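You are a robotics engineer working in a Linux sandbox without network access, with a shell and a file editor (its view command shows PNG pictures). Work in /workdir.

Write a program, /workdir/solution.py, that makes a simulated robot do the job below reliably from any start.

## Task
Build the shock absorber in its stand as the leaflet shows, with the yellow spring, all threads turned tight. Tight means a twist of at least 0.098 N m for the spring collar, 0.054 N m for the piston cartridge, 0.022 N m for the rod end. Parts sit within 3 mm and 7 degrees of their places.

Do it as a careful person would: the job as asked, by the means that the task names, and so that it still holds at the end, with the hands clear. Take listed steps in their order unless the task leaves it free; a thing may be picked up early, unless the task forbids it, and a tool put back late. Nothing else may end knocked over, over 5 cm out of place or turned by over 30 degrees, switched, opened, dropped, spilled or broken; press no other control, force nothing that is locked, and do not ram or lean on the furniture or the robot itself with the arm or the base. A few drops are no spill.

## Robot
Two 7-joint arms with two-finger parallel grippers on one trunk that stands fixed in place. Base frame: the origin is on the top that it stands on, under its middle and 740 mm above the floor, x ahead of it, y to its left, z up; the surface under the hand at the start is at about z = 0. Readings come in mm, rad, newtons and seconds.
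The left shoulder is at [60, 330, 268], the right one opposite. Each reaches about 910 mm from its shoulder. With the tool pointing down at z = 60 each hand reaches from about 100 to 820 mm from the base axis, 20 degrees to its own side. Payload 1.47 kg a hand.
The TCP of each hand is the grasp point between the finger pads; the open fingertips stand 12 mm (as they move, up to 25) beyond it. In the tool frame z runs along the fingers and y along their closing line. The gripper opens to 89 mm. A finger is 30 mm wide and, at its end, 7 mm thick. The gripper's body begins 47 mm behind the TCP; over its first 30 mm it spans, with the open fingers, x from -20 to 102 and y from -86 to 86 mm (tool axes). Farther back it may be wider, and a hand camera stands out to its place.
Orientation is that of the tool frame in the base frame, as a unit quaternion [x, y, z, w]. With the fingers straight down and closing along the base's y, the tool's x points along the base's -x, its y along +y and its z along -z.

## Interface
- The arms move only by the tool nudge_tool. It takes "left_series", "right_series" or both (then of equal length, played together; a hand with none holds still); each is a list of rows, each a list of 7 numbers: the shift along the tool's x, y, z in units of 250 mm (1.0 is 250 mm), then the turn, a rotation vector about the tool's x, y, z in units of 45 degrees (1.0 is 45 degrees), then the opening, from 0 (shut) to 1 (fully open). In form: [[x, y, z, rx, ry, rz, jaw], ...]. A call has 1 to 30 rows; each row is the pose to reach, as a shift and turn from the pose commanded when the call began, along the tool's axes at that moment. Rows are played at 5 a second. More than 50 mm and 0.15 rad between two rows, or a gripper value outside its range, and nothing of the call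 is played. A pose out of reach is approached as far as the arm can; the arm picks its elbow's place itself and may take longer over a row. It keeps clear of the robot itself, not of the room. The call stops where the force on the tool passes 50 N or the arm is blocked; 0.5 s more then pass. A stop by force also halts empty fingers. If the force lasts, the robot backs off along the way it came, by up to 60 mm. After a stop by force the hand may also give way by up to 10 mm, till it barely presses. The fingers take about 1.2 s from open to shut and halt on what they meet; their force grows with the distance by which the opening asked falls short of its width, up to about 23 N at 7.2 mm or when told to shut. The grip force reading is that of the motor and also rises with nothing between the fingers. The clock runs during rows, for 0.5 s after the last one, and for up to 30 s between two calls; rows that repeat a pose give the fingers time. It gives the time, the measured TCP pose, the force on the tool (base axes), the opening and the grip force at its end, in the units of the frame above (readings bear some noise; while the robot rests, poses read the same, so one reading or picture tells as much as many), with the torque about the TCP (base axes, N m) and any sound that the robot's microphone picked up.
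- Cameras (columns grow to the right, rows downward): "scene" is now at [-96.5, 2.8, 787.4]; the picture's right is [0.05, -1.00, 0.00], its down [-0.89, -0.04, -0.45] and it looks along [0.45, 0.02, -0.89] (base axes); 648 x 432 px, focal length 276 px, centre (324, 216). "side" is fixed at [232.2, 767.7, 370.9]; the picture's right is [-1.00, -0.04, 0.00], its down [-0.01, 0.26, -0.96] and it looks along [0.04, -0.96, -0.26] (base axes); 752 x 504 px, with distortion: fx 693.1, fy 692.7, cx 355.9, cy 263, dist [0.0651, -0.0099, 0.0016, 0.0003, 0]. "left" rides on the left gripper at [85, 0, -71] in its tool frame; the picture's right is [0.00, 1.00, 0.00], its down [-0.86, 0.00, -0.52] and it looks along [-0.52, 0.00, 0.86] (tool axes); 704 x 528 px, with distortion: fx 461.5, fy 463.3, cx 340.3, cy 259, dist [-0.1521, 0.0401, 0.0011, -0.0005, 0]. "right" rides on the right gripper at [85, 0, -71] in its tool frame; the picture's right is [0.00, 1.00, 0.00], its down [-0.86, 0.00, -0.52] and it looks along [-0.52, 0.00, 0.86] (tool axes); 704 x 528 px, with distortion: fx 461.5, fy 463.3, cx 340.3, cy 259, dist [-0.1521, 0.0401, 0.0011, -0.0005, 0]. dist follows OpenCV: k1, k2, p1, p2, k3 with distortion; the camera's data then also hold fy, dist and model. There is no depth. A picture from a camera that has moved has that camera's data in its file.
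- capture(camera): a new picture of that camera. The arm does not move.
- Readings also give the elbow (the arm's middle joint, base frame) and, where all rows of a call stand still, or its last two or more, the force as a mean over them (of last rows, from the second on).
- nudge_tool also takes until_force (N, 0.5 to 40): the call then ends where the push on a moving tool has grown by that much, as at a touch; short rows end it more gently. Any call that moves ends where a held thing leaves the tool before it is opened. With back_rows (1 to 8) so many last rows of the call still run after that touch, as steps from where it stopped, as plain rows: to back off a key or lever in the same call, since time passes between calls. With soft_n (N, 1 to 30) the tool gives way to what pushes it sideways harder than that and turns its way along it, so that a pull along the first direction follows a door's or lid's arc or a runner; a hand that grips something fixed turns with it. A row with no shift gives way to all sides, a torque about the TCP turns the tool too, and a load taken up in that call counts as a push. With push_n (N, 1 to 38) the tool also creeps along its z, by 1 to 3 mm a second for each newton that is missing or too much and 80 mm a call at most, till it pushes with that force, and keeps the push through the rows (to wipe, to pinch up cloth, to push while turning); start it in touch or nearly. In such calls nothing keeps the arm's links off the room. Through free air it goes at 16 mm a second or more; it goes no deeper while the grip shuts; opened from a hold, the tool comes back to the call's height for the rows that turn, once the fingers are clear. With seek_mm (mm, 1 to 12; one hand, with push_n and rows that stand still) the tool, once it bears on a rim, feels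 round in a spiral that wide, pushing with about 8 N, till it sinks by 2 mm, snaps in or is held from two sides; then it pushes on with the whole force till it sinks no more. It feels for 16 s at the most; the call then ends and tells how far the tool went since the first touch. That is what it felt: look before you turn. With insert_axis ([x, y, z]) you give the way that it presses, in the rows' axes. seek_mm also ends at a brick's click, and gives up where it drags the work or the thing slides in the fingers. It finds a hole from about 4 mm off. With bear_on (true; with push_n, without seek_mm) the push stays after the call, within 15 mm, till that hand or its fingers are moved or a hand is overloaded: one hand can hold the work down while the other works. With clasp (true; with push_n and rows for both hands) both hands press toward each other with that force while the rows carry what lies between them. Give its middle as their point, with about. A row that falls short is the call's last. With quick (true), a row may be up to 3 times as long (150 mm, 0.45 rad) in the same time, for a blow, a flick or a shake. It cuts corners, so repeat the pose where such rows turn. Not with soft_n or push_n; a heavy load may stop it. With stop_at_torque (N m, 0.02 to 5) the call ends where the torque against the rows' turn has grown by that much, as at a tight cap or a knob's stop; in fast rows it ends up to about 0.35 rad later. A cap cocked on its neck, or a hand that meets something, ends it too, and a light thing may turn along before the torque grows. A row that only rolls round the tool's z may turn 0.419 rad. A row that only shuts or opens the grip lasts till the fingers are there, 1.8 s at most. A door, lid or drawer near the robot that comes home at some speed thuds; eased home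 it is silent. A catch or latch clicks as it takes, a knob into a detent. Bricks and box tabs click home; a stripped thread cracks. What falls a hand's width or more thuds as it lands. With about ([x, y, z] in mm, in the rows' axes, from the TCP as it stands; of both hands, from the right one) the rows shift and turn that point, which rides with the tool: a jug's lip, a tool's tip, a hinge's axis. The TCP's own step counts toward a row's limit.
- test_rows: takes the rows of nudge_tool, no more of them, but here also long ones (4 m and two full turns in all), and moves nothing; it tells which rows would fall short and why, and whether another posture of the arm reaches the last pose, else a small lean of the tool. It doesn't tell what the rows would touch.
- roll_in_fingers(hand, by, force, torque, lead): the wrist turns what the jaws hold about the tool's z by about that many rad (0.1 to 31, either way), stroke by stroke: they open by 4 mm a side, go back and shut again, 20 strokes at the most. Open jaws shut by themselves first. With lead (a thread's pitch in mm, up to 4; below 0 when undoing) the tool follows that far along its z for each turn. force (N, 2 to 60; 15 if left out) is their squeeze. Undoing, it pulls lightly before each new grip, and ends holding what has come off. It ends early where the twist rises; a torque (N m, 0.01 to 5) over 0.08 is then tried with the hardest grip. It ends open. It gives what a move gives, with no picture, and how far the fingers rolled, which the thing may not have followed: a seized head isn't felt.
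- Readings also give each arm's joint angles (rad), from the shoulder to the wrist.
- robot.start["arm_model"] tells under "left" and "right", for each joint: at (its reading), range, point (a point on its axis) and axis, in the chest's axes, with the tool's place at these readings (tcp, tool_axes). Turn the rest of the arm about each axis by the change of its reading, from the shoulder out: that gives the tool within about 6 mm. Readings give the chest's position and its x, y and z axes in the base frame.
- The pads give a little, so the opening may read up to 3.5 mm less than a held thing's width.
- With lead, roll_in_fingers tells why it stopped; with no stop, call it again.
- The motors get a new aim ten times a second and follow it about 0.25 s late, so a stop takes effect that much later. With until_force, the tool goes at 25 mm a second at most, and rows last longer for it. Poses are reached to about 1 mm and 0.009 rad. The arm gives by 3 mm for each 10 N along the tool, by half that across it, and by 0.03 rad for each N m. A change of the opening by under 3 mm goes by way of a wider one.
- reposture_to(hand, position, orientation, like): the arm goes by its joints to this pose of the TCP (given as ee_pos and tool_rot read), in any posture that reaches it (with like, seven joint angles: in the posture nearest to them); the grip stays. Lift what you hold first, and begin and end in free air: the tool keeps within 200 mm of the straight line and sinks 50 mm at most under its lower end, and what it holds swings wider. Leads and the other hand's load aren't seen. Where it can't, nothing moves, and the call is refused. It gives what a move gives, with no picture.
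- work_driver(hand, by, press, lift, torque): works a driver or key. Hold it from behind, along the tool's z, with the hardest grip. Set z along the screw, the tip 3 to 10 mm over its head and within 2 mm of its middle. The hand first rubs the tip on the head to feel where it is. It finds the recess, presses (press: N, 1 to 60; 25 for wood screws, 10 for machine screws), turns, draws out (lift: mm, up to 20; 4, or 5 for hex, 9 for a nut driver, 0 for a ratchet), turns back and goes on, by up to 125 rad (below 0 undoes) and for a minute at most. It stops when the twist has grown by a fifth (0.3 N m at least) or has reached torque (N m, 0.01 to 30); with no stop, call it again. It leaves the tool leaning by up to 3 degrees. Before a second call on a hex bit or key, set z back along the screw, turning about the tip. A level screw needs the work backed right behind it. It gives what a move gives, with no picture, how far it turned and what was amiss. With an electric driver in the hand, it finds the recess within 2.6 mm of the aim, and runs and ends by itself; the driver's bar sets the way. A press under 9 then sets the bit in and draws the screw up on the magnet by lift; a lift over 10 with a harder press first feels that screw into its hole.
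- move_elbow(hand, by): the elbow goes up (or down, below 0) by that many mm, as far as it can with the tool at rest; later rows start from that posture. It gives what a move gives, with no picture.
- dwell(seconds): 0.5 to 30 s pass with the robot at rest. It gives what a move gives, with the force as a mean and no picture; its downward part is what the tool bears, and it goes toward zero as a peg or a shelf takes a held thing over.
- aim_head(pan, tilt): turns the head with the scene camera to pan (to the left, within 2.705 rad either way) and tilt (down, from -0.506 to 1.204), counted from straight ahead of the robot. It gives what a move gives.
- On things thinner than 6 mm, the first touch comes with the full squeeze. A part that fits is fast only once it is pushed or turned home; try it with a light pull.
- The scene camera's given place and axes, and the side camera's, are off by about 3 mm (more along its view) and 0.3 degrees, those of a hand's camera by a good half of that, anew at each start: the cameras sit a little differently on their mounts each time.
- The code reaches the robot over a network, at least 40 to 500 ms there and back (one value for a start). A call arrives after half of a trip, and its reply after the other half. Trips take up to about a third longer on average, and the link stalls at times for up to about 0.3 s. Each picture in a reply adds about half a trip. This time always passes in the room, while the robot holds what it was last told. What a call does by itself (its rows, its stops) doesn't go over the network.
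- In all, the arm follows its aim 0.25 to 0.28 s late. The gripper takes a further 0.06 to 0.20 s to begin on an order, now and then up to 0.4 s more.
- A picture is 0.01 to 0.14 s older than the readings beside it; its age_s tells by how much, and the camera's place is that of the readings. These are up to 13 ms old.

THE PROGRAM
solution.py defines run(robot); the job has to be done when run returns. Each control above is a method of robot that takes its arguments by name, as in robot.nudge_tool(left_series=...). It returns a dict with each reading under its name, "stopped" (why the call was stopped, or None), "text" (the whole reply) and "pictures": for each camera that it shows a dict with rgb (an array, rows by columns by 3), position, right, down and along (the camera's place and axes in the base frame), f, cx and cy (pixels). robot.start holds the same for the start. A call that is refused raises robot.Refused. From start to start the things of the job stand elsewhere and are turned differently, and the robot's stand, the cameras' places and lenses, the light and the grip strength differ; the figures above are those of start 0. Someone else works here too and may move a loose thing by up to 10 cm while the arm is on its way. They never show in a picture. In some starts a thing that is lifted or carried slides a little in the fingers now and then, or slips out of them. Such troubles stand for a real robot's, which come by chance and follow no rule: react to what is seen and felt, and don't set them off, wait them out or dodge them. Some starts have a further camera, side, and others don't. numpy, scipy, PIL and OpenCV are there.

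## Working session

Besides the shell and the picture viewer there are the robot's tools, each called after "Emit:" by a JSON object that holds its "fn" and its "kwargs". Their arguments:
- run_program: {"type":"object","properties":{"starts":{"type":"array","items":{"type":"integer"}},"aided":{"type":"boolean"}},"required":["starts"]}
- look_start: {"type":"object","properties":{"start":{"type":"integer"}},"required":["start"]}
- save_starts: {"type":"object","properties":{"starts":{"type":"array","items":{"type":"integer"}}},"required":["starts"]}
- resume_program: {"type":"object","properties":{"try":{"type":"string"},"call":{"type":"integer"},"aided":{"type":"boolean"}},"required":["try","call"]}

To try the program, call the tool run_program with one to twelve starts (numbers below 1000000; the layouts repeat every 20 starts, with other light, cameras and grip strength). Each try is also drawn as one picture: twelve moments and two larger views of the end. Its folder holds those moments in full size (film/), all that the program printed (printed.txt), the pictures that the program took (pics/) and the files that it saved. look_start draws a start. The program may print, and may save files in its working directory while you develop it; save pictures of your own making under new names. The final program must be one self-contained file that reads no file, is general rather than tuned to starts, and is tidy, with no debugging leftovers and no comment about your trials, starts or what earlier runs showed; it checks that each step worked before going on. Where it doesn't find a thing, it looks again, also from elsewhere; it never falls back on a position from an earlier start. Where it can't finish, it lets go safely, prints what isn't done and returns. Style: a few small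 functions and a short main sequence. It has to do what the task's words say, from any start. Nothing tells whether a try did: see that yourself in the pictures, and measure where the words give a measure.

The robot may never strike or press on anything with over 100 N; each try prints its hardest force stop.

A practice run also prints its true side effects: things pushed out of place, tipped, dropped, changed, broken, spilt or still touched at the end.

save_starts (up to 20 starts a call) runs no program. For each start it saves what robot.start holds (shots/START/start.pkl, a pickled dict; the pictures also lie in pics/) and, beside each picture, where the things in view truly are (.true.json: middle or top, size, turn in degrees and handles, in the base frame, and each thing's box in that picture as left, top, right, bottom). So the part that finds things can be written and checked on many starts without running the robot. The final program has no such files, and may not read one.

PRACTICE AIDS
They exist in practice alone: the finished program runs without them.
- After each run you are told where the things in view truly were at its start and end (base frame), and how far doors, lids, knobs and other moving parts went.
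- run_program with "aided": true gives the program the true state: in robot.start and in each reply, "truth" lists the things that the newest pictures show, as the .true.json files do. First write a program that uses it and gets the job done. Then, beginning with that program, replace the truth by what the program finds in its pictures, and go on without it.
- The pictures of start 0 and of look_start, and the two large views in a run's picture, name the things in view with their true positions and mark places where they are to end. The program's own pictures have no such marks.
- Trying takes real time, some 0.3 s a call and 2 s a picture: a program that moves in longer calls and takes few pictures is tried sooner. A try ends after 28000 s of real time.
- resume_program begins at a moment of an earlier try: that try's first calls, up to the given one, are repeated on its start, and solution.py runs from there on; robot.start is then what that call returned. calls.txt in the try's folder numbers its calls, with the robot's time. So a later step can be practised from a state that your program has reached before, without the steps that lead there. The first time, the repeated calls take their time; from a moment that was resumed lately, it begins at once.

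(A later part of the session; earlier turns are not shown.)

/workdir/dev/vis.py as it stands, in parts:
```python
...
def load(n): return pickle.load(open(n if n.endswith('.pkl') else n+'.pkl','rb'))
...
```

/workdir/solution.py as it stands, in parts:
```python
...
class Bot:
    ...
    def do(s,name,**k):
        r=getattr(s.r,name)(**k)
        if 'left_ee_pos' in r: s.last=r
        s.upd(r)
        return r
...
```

View /workdir/dev/m.png

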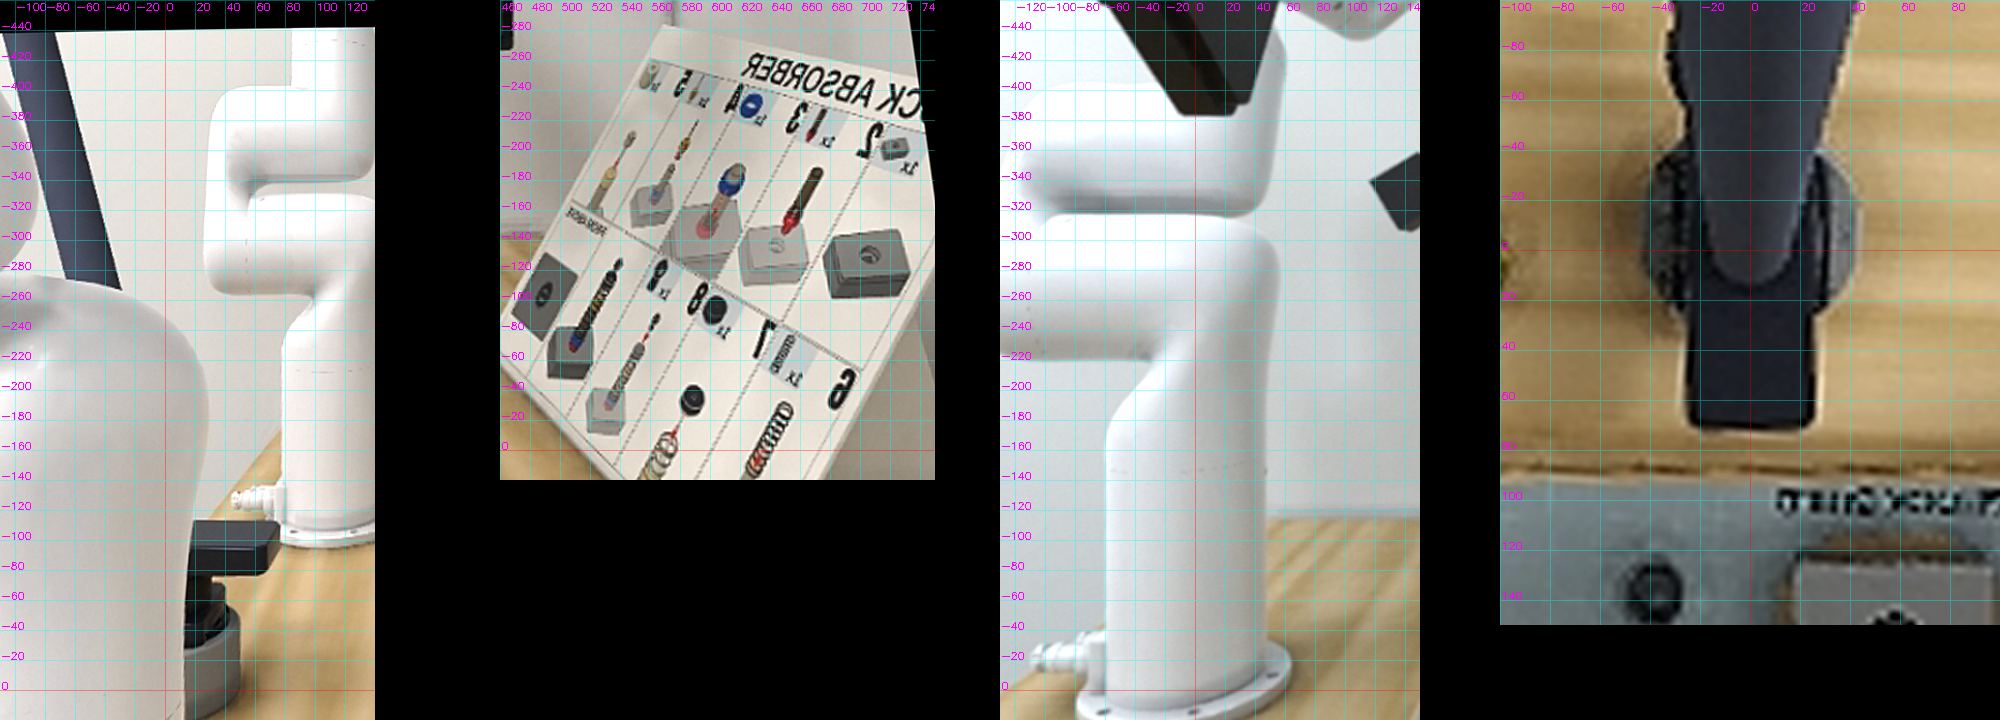

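```bash
cd /workdir
mkdir -p src; cat > src/a_geometry.py <<'E'
"""Builds the shock absorber in its stand as the leaflet shows.

Lengths are in mm. A pose is a 4 x 4 matrix in the base frame. A part's own z axis points from its foot,
which is its origin, to the end that is up in the finished shock absorber.
"""
import cv2
import numpy as np
from scipy.ndimage import map_coordinates
from scipy.optimize import least_squares, minimize
from scipy.spatial.transform import Rotation


class Trouble(Exception):
    """A step did not work out; it may be tried again."""


# ---------------------------------------------------------------- geometry

def shift(*xyz):
    pose = np.eye(4)
    pose[:3, 3] = np.hstack(xyz)
    return pose


def turn(axes, *degrees):
    """Turns about the moving axes, e.g. turn("zy", 90, 10)."""
    pose = np.eye(4)
    pose[:3, :3] = Rotation.from_euler(axes.upper(), np.squeeze(degrees), degrees=True).as_matrix()
    return pose


def swing(rotvec):
    pose = np.eye(4)
    pose[:3, :3] = Rotation.from_rotvec(rotvec).as_matrix()
    return pose


def along(origin, axis):
    """The pose at origin whose z lies along axis, with the least turn from upright."""
    x, y, z = axis / np.linalg.norm(axis)
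    bearing = np.degrees(np.arctan2(y, x))
    return shift(origin) @ turn("zyz", bearing, np.degrees(np.arccos(np.clip(z, -1, 1))), -bearing)


def apply(pose, points):
    return np.asarray(points, float) @ pose[:3, :3].T + pose[:3, 3]


def angle(a, b):
    return np.degrees(np.arctan2(np.linalg.norm(np.cross(a, b)), np.dot(a, b)))


def grid(*ranges):
    return np.stack(np.meshgrid(*ranges, indexing="ij"), -1).reshape(-1, len(ranges)).astype(float)


def box(pose, low, high):
    """A solid, as a function that gives the distance of points from it."""
    back, middle, half = np.linalg.inv(pose), np.add(low, high) / 2, np.subtract(high, low) / 2

    def distance(points):
        d = np.abs(apply(back, points) - middle) - half
        return np.linalg.norm(np.maximum(d, 0), axis=-1) + np.minimum(d.max(-1), 0)
    return distance


def cylinder(pose, radius, low, high):
    back = np.linalg.inv(pose)

    def distance(points):
        p = apply(back, points)
        out, over = np.hypot(p[..., 0], p[..., 1]) - radius, np.abs(p[..., 2] - (low + high) / 2) - (high - low) / 2
        return np.hypot(np.maximum(out, 0), np.maximum(over, 0)) + np.minimum(np.maximum(out, over), 0)
    return distance


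def balls(centres, radii):
    return lambda points: (np.linalg.norm(points[..., None, :] - centres, axis=-1) - radii).min(-1)


def gap(solids, points, radii=0.0):
    """The least distance of the points (the last axis but one) from the solids."""
    return np.min([(solid(points) - radii).min(-1) for solid in solids], axis=0)


inv = np.linalg.inv
UP = np.array([0.0, 0.0, 1.0])
DOWN = turn("y", 180)

E
cat > src/b_arm.py <<'E'

# ---------------------------------------------------------------- the arms

FULL_OPENING = 89.0
CAMERA_MOUNT = shift(85.3, 0, -70.7) @ turn("yz", -31.1, 90)


def fingertip(opening):
    """How far the fingertips stand beyond the TCP."""
    return np.interp(opening, [0, 13, 24, 31, 45, 62, 89], [24.2, 25.0, 25.1, 24.7, 23.5, 20.7, 12.0])


def gripper_boxes(opening):
    """The gripper as boxes in the tool frame; the two pads come first."""
    y, z = opening / 2, fingertip(opening)
    finger = [((-15, y, z - 39), (15, y + 7, z)), ((-10, y + 7, z - 39), (10, y + 13, z - 9)),
              ((-15, y - 3, z - 70), (15, y + 21, z - 36)), ((-7, 30, -90), (7, 53 + 0.39 * opening, z - 55))]
    boxes = []
    for (x0, y0, z0), (x1, y1, z1) in finger:
        boxes += [((x0, y0, z0), (x1, y1, z1)), ((x0, -y1, z0), (x1, -y0, z1))]
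    return boxes + [((-24, -52, -100), (33, 52, -47)), ((-38, -52, -185), (38, 52, -100)),
                    ((-57, -25, -120), (-24, 25, -80)), ((76, -15, -100), (112, 15, -64)), ((38, -6, -128), (80, 6, -88))]


def gripper_points(opening):
    """Points on the edges and faces of the gripper, in the tool frame."""
    points = []
    for index, (low, high) in enumerate(gripper_boxes(opening)):
        step = 6 if index < 4 else 16
        cloud = grid(*[np.linspace(a, b, int(np.ceil((b - a) / step)) + 1) for a, b in zip(low, high)])
        points.append(cloud[(np.isclose(cloud, low) | np.isclose(cloud, high)).any(1)])
    return np.vstack(points)


class Arm:
    """One arm: its readings, its kinematics and its plain moves."""

    def __init__(self, cell, side):
        self.cell, self.side = cell, side
        self.sign = 1 if side == "left" else -1
        model = cell.robot.start["arm_model"][side]
        chest = np.array(cell.reply["chest position"])
        self.zero, self.limits = np.array(model["at"]), np.array(model["range"])
        self.axes, self.pivots = np.array(model["axis"]), np.array(model["point"]) + chest
        self.home = shift(np.array(model["tcp"]) + chest)
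        self.home[:3, :3] = np.array(model["tool_axes"]).T
        self.aim = self.pose
        self.opening = self.read("grip_width")
        self.mount = CAMERA_MOUNT
        self.load = None

    def read(self, name):
        return np.array(self.cell.reply[f"{self.side}_{name}"], float)

    @property
    def pose(self):
        return shift(self.read("ee_pos")) @ swing(Rotation.from_quat(self.read("tool_rot")).as_rotvec())

    @property
    def joints(self):
        return self.read("joint angles")

    def chain(self, joints):
        """For each row of joint angles: the joints' places, their axes and the tool's pose."""
        rot, pos = np.tile(np.eye(3), (len(joints), 1, 1)), np.zeros((len(joints), 3))
        pivots, axes = [], []
        for change, axis, pivot in zip((joints - self.zero).T, self.axes, self.pivots):
            pivots.append(rot @ pivot + pos)
            axes.append(rot @ axis)
            rot = rot @ Rotation.from_rotvec(change[:, None] * axis).as_matrix()
            pos = pivots[-1] - rot @ pivot
        moved = np.tile(np.eye(4), (len(joints), 1, 1))
        moved[:, :3, :3], moved[:, :3, 3] = rot, pos
        return np.stack(pivots, 1), np.stack(axes, 1), moved @ self.home

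    def links(self, joints):
        """Balls that cover the links from the upper arm to the wrist: centres and radii."""
        p, _, _ = self.chain(joints)
        spots = [(1, 2, 0.5, 65), (1, 2, 1, 75), (3, 4, 0, 90), (3, 4, 0.3, 75), (3, 4, 0.55, 55),
                 (3, 4, 0.8, 60), (3, 4, 1, 70), (4, 6, 0.6, 50)]
        return np.stack([p[:, a] + t * (p[:, b] - p[:, a]) for a, b, t, _ in spots], 1), np.array([s[3] for s in spots])

    def strain(self, joints):
        """How awkward postures are, and the slope of that: elbow out of its plane, joints near their ends."""
        weights = np.array([0, 0, 1.0, 0, 0.05, 0, 0.03])
        over = joints - np.clip(joints, self.limits[:, 0] + 0.3, self.limits[:, 1] - 0.3)
        return (weights * joints ** 2 + 12 * over ** 2).sum(-1), 2 * (weights * joints + 12 * over)

    def refine(self, poses, joints, ease=0.25, rounds=40):
        """Joint angles near the given ones that reach the poses, and whether they do."""
        for count in range(rounds):
            pivots, axes, tool = self.chain(joints)
            twist = Rotation.from_matrix(poses[:, :3, :3] @ tool[:, :3, :3].transpose(0, 2, 1)).as_rotvec()
            miss = np.hstack([(poses - tool)[:, :3, 3] / 300, twist])
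            jac = np.concatenate([np.cross(axes, tool[:, None, :3, 3] - pivots) / 300, axes], 2)
            relax = -np.clip(ease * self.strain(joints)[1], -0.15, 0.15) * (count < rounds - 6)
            rest = miss - np.einsum("nj,njk->nk", relax, jac)
            step = relax + (jac @ np.linalg.solve(jac.transpose(0, 2, 1) @ jac + 2e-3 * np.eye(6), rest[..., None]))[..., 0]
            step /= np.maximum(1, np.abs(step).max(1, keepdims=True) / 0.5)
            joints = np.clip(joints + step, self.limits[:, 0] + 0.03, self.limits[:, 1] - 0.03)
        return joints, np.linalg.norm(miss, axis=1) < 0.004

    def postures(self, poses):
        """The easiest posture for each pose, and its strain (infinite where the pose is out of reach)."""
        poses = np.reshape(poses, (-1, 4, 4))
        wrist = (poses @ [0, 0, -245, 1])[:, :3] - self.pivots[0]
        seeds = np.tile([0, -0.3, 0, 2.3, 0, 1.1, 0], (3, len(poses), 1))
        seeds[:, :, 0] = -self.sign * np.arctan2(wrist[:, 1], wrist[:, 0])
        seeds[:, :, 6] = [[-2], [0], [2]]
        joints, reached = self.refine(np.tile(poses, (3, 1, 1)), seeds.reshape(-1, 7))
        strain = np.where(reached, self.strain(joints)[0], np.inf).reshape(3, -1)
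        best = strain.argmin(0)
        return joints.reshape(3, -1, 7)[best, np.arange(len(poses))], strain.min(0)

    def slide(self, pose, step=45.0, **options):
        """Moves the tool along a straight line; tells whether it got to the end without a stop."""
        change = inv(self.aim) @ pose
        way, twist = change[:3, 3], Rotation.from_matrix(change[:3, :3]).as_rotvec()
        count = int(np.clip(max(np.linalg.norm(way) / step, np.linalg.norm(twist) / 0.14) + 0.999, 1, 29))
        rows = [[*(way * k / count / 250), *(twist * k / count / (np.pi / 4)), float(self.opening / FULL_OPENING)]
                for k in [*range(1, count + 1), count]]
        reply = self.cell.call("nudge_tool", **{self.side + "_series": np.array(rows).tolist()}, **options)
        free = not reply["stopped"] and np.linalg.norm((self.pose - pose)[:3, 3]) < 6
        self.aim = pose if free and "push_n" not in options else self.pose
        return free

    def settle(self, pose, within=0.5, tries=6):
        """Corrects the aim till the measured place, across the tool, is that near to the pose."""
        for _ in range(tries):
            miss = (pose - self.pose)[:3, 3]
            deep = miss @ pose[:3, 2]
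            if np.linalg.norm(miss - deep * pose[:3, 2]) < within and abs(deep) < 2 * within:
                return
            self.slide(shift(0.7 * miss) @ self.aim, until_force=8)

    def grip(self, opening):
        """Sets the fingers; gives the width that they reach."""
        self.opening = min(opening, FULL_OPENING)
        self.slide(self.aim)
        return float(self.read("grip_width"))

    def swing_to(self, pose, joints):
        self.cell.call("reposture_to", hand=self.side, position=pose[:3, 3].tolist(),
                       orientation=Rotation.from_matrix(pose[:3, :3]).as_quat().tolist(), like=joints.tolist())
        self.aim = pose
        if np.linalg.norm((self.pose - pose)[:3, 3]) > 8:
            self.aim = self.pose
            raise Trouble(f"the {self.side} arm was stopped on its way")

E
cat > dev/tk.py <<'E'
import pickle,sys,time,glob,json
src=''.join(open(f).read() for f in sorted(glob.glob('/workdir/src/*.py')))
exec(compile(src,'/workdir/dev/all.py','exec')); open('/workdir/dev/all.py','w').write(src)
np.set_printoptions(suppress=True,precision=2,linewidth=200)
def start(s): return pickle.load(open(f'/workdir/shots/{s}/start.pkl','rb'))
def truth(s):
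    th={}
    for f in glob.glob(f'/workdir/shots/{s}/pics/*.true.json'):
        for t in json.load(open(f))['things']: th[t['name']]=t
    return th
def save(f,ims,cols=None):
    cols=cols or len(ims); h=max(i.shape[0] for i in ims); w=max(i.shape[1] for i in ims)
    M=np.zeros((h*((len(ims)+cols-1)//cols),w*cols,3),np.uint8)
    for k,i in enumerate(ims):
        if i.ndim==2: i=np.dstack([i]*3)
        M[(k//cols)*h:(k//cols)*h+i.shape[0],(k%cols)*w:(k%cols)*w+i.shape[1]]=np.clip(i,0,255)
    cv2.imwrite(f,M[:,:,::-1])
E
cd dev; python3 - <<'E'
from tk import *
class C: pass
c=C(); c.robot=C(); c.robot.start=c.reply=start(7)
print(CAMERA_MOUNT)
for side in ('left','right'):
    a=Arm(c,side); s=a.sign
    print(a.chain(a.joints[None])[2][0]-a.pose)
    P=[shift(239,16,100)@turn('z',s*y)@DOWN for y in (0,90,180,270)]+[shift(380,25*s,260)@turn('xz',-90*s,90*s)@DOWN,shift(330,330*s,330)@turn('z',90*s)@DOWN,shift(189,134*s,70)@turn('z',90*s)@DOWN,shift(174,176*s,85)@turn('z',90*s)@DOWN,shift(23,-127,85)@turn('z',90*s)@DOWN,shift(239,16*s,250)@turn('z',130*s)@DOWN,shift(189,66*s,200)@turn('z',130*s)@DOWN]
    t=time.time(); q,st=a.postures(P); print(time.time()-t)
    print(np.c_[q,st,a.chain(q)[0][:,3]])
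E
```

```text
[[  0.    -0.86  -0.52  85.3 ]
 [  1.     0.     0.     0.  ]
 [  0.    -0.52   0.86 -70.7 ]
 [  0.     0.     0.     1.  ]]
[[ 0.    0.   -0.   -0.12]
 [ 0.   -0.    0.    0.21]
 [ 0.    0.    0.   -0.56]
 [ 0.    0.    0.    0.  ]]
0.017269372940063477
[[  1.06  -0.14  -0.01   2.61  -0.     0.68  -2.09   0.13  65.72 321.   565.41]
 [  1.06  -0.14  -0.     2.61  -0.     0.68  -0.52   0.01  65.4  320.88 565.41]
 [  1.05  -0.14   0.01   2.61   0.     0.68   1.05   0.03  65.13 320.68 565.41]
 [  1.04  -0.14   0.01   2.61   0.     0.68   2.62   0.21  64.86 320.47 565.41]
 [  0.21  -0.08  -0.     2.63   1.74   1.46  -2.56   0.35  88.02 324.22 564.23]
 [  0.05  -0.72  -0.03   2.36  -0.02   1.5   -1.54   0.07 -92.94 339.88 523.07]
 [  1.    -0.55  -0.01   3.05  -0.01   0.64  -0.58   0.45   1.95 421.09 545.33]
 [  0.94  -0.91  -0.01   3.13  -0.01   0.88  -0.63    inf -56.01 490.93 489.89]
 [  1.65   0.18  -0.     2.27   0.     0.69   0.08   0.    51.52 225.7  546.57]
 [  1.05  -0.38   0.     2.35   0.     1.17   0.18   0.    30.11 382.17 559.48]
 [  1.11  -0.59   0.     2.66   0.     1.08   0.24   0.     6.45 438.24 540.03]]
[[ 0.    0.    0.    0.28]
 [ 0.   -0.    0.    0.01]
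 [-0.    0.    0.    0.08]
 [ 0.    0.    0.    0.  ]]
0.014528751373291016
[[   1.1    -0.05   -0.      2.51   -0.      0.68   -2.05    0.13   77.1  -297.18  563.28]
 [   1.09   -0.05   -0.      2.51   -0.      0.68   -0.48    0.01   77.11 -297.07  563.27]
 [   1.09   -0.05    0.      2.51    0.      0.68    1.09    0.04   77.06 -297.08  563.27]
 [   1.09   -0.05    0.01    2.51    0.      0.68    2.66    0.21   76.97 -297.15  563.28]
 [   0.21   -0.08   -0.      2.63    1.74    1.46   -2.56    0.35   87.87 -324.16  564.22]
 [   0.05   -0.72   -0.03    2.36   -0.02    1.5    -1.54    0.07  -92.91 -339.7   523.05]
 [   1.     -0.55   -0.01    3.05   -0.01    0.64   -0.58    0.45    1.88 -421.06  545.23]
 [   0.94   -0.91   -0.01    3.13   -0.01    0.88   -0.63     inf  -56.11 -490.84  489.71]
 [   1.75   -0.79    0.      3.12    0.      0.81    0.18    0.82   90.27 -498.79  511.16]
 [   1.05   -0.38    0.      2.35    0.      1.17    0.18    0.     30.13 -382.05  559.43]
 [   1.11   -0.59    0.      2.66    0.      1.08    0.24    0.      6.43 -438.13  539.96]]
```

```bash
cd /workdir; cat > src/c_view.py <<'E'

# ---------------------------------------------------------------- pictures

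class View:
    """A picture and the camera that took it."""

    def __init__(self, picture, arm=None):
        self.rgb = picture["rgb"].astype(np.float32)
        self.focal = np.array([picture["f"], picture.get("fy", picture["f"])])
        self.centre = np.array([picture["cx"], picture["cy"]])
        self.dist = np.array(picture.get("dist", np.zeros(5)), float)
        self.arm = arm
        if arm:
            self.tool, self.opening = arm.pose, float(arm.read("grip_width"))
            self.fingers = self.outline(apply(self.tool, grid(*zip(*b))) for b in gripper_boxes(self.opening)[:6])
        else:
            self.given = shift(picture["position"])
            self.given[:3, :3] = np.transpose([picture["right"], picture["down"], picture["along"]])
            self.fingers = np.zeros(self.rgb.shape[:2], np.float32)

    @property
    def pose(self):
        return self.tool @ self.arm.mount if self.arm else self.given

    def project(self, points, pose=None):
        pose = self.pose if pose is None else pose
        p = (points - pose[:3, 3]) @ pose[:3, :3]
        x, y = np.moveaxis(np.clip(p[..., :2] / np.maximum(p[..., 2:], 1), -1.5, 1.5), -1, 0)
        k1, k2, p1, p2, k3 = self.dist
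        r = x * x + y * y
        bend = 1 + r * (k1 + r * (k2 + r * k3))
        flat = [x * bend + 2 * p1 * x * y + p2 * (r + 2 * x * x), y * bend + 2 * p2 * x * y + p1 * (r + 2 * y * y)]
        return np.stack(flat, -1) * self.focal + self.centre

    def rays(self, pixels):
        matrix = np.array([[self.focal[0], 0, self.centre[0]], [0, self.focal[1], self.centre[1]], [0, 0, 1]])
        flat = cv2.undistortPoints(np.reshape(pixels, (-1, 1, 2)).astype(float), matrix, self.dist)[:, 0]
        rays = np.c_[flat, np.ones(len(flat))] @ self.pose[:3, :3].T
        return rays / np.linalg.norm(rays, axis=1, keepdims=True)

    def on_level(self, pixels, height):
        """Where the pixels' rays meet the level plane at that height."""
        rays, eye = self.rays(pixels), self.pose[:3, 3]
        return eye + rays * ((height - eye[2]) / np.minimum(rays[:, 2], -0.02))[:, None]

    def outline(self, clouds):
        """A mask of the pixels that the convex hulls of the point clouds cover."""
        mask = np.zeros(self.rgb.shape[:2], np.uint8)
        for cloud in clouds:
            cv2.fillConvexPoly(mask, cv2.convexHull(np.int32(self.project(cloud) * 8)), 1, shift=3)
        return mask.astype(np.float32)

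    def sample(self, image, points):
        """The image's values at the points; NaN outside of the picture."""
        return read_pixels(image, self.project(points))


def read_pixels(image, pixels):
    if image.ndim == 3:
        return np.stack([read_pixels(image[..., c], pixels) for c in range(image.shape[2])], -1)
    return map_coordinates(image, [pixels[..., 1], pixels[..., 0]], order=1, cval=np.nan)


def warmth(rgb):
    """High on the wooden top, low on the board's mat and on paper, whatever the brightness."""
    soft = cv2.GaussianBlur(rgb, (0, 0), 0.8) + 4
    return np.log(soft[..., 0] / soft[..., 2])


def level_pose(x, y, degrees):
    return shift(x, y, 0) @ turn("z", degrees)


def find_outline(views, inner, outer, guess, spans, steps):
    """The level pose (x, y, turn) at which the points inner look cool and the points outer look like wood."""
    maps = [np.where(view.fingers > 0, np.nan, warmth(view.rgb)) for view in views]
    points = np.stack([inner, outer])
    best = np.array(guess, float)
    for step in steps:
        trials = best + grid(*[np.arange(-s, s + 1e-6, d) for s, d in zip(spans, step)])
        scores = []
        for chunk in np.array_split(trials, len(trials) // 400 + 1):
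            turned = np.einsum("nij,abj->nabi", Rotation.from_euler("z", chunk[:, 2:], degrees=True).as_matrix(), points)
            turned[..., :2] += chunk[:, None, None, :2]
            steps_up = [np.diff(view.sample(image, turned), axis=1)[:, 0] for view, image in zip(views, maps)]
            scores.append(np.nan_to_num(np.clip(steps_up, -0.7, 0.7)).mean((0, 2)))
        scores = np.hstack(scores)
        best, spans = trials[scores.argmax()], np.array(step) * 1.5
    return best, scores.max()


def find_board(view):
    """The board's pose (its middle, on the top) from a picture of the whole top."""
    def rim(grow):
        x, y = 96 + grow, 236 + grow
        return np.vstack([grid([-x, x], np.linspace(-220, 220, 23), [BOARD_TOP]), grid(np.linspace(-80, 80, 12), [-y, y], [BOARD_TOP])])
    rough, _ = find_outline([view], rim(-14), rim(18), (330, 0, 0), (220, 300, 30), [(14, 14, 5)])
    best, score = find_outline([view], rim(-4), rim(4), rough, (15, 15, 5), [(3, 3, 1), (0.7, 0.7, 0.2)])
    return level_pose(*best) if score > 0.2 else None


def leaflet_point(across, up):
    return np.stack(np.broadcast_arrays(up * np.cos(LEAFLET_SLOPE), across, up * np.sin(LEAFLET_SLOPE)), -1)


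def find_leaflet(view, board):
    """The leaflet's pose (the middle of its lower edge); it stands behind the board."""
    def rim(grow):
        ups = np.linspace(15, 150, 10)
        return np.vstack([leaflet_point(np.linspace(-195, 195, 24), -grow),
                          leaflet_point(210 + grow, ups), leaflet_point(-210 - grow, ups)])
    x, y = apply(board, [200, 0, 0])[:2]
    rough, _ = find_outline([view], rim(-12), rim(12), (x, y, 0), (90, 200, 30), [(10, 10, 3)])
    best, score = find_outline([view], rim(-4), rim(5), rough, (15, 15, 4), [(3, 3, 1), (1, 1, 0.3)])
    return level_pose(*best) if score > 0.2 else None


BOARD_TOP = 9.0
LEAFLET_SLOPE = np.radians(54)

E
cd dev; python3 - <<'E'
from tk import *
for s in range(20):
    v=View(start(s)['pictures']['scene']); T=truth(s); t=time.time()
    b=find_board(v); l=find_leaflet(v,b) if b is not None else None
    yaw=lambda P: np.degrees(np.arctan2(P[1,0],P[0,0]))
    L=T['shock leaflet']; Lp=level_pose(*L['centre'][:2],L['yaw']+90)@shift(-96,0,0)
    print(s,b is not None and np.r_[b[:2,3]-T['shock board']['centre'][:2],yaw(b)],l is not None and np.r_[l[:2,3]-Lp[:2,3],yaw(l)-L['yaw']-90],round(time.time()-t,1))
E
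```

```text
0 [-3.   7.7 -0.1] [-2.73  8.15 -0.7 ] 0.7
1 [ 8.  -2.9  0.3] [ 12.26 -11.66   0.  ] 0.6
2 [0.7 4.7 0.3] [-0.98  5.23  0.7 ] 0.6
3 [2.7 0.4 0.5] [ 6.13 -6.    0.3 ] 0.6
4 [0.7 6.1 0.1] [ 4.1  -1.09 -0.3 ] 0.6
5 [ 1.1 -0.6  0.1] [ 2.37 -3.45 -0.3 ] 0.6
6 [3.7 6.4 0.1] [6.83 3.62 0.  ] 0.6
7 [-0.3 -9.  -0.1] [  3.44 -11.53  -0.3 ] 0.6
8 [ 3.  -3.   0.1] [ 3.44 -3.5   0.7 ] 0.6
9 [-2.3 -2.   0.1] [-2.26 -2.82  0.7 ] 0.6
10 [0.7 2.7 0.3] [ 0.74 -0.35  0.7 ] 0.6
11 [ 2.   1.  -0.3] [ 6.13 -4.91  0.  ] 0.6
12 [1.1 7.  0.3] [ 2.54  5.2  -0.3 ] 0.6
13 [-3.   2.7 -0.1] [-1.26  1.17 -0.3 ] 0.6
14 [-3.9 -3.3  0.1] [-2.93 -3.42 -0.3 ] 0.6
15 [-0.7 -5.6  0.3] [-2.3  -7.01  1.  ] 0.6
16 [-0.3 -1.9  0.7] [ 2.25 -2.6   0.  ] 0.6
17 [ 4.3 -0.7  0.1] [ 8.79 -2.53  0.  ] 0.6
18 [ 7.1 -2.   0.5] [ 8.53 -0.4   0.4 ] 0.6
19 [-6.9 -1.7 -0.1] [-4.93 -4.58  0.3 ] 0.6
```

```bash
cd /workdir && ls -la . src dev
```

```text
.:
total 44
drwxr-xr-x  8 agent agent 4096 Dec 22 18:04 .
drwxr-xr-x 22 root  root  4096 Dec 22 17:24 ..
drwxr-xr-x  2 agent agent 4096 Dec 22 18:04 dev
drwxr-xr-x  2 agent agent 4096 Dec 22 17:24 pics
drwxr-xr-x  9 agent agent 4096 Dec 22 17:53 runs
drwxr-xr-x 22 agent agent 4096 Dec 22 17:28 shots
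-rw-r--r--  1 agent agent 5009 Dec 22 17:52 solution.py
drwxr-xr-x  2 agent agent 4096 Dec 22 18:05 src
drwxr-xr-x  3 agent agent 4096 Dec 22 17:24 start0

dev:
total 3100
drwxr-xr-x 2 agent agent    4096 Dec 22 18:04 .
drwxr-xr-x 8 agent agent    4096 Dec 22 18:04 ..
-rw-r--r-- 1 agent agent   16259 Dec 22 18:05 all.py
-rw-r--r-- 1 agent agent    3683 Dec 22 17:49 base.py
-rw-r--r-- 1 agent agent     621 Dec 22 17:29 layouts.py
-rw-r--r-- 1 agent agent 1404000 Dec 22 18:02 m.png
-rw-r--r-- 1 agent agent 1710661 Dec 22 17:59 m2.png
-rw-r--r-- 1 agent agent     538 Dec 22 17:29 mont.py
-rw-r--r-- 1 agent agent     305 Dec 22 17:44 show.py
-rw-r--r-- 1 agent agent    1042 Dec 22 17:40 t1.py
-rw-r--r-- 1 agent agent    1802 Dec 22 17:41 t2.py
-rw-r--r-- 1 agent agent     884 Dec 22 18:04 tk.py
-rw-r--r-- 1 agent agent    2740 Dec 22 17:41 vis.py

src:
total 28
drwxr-xr-x 2 agent agent 4096 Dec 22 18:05 .
drwxr-xr-x 8 agent agent 4096 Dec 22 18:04 ..
-rw-r--r-- 1 agent agent 2798 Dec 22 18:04 a_geometry.py
-rw-r--r-- 1 agent agent 7797 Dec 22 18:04 b_arm.py
-rw-r--r-- 1 agent agent 5664 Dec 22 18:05 c_view.py
```

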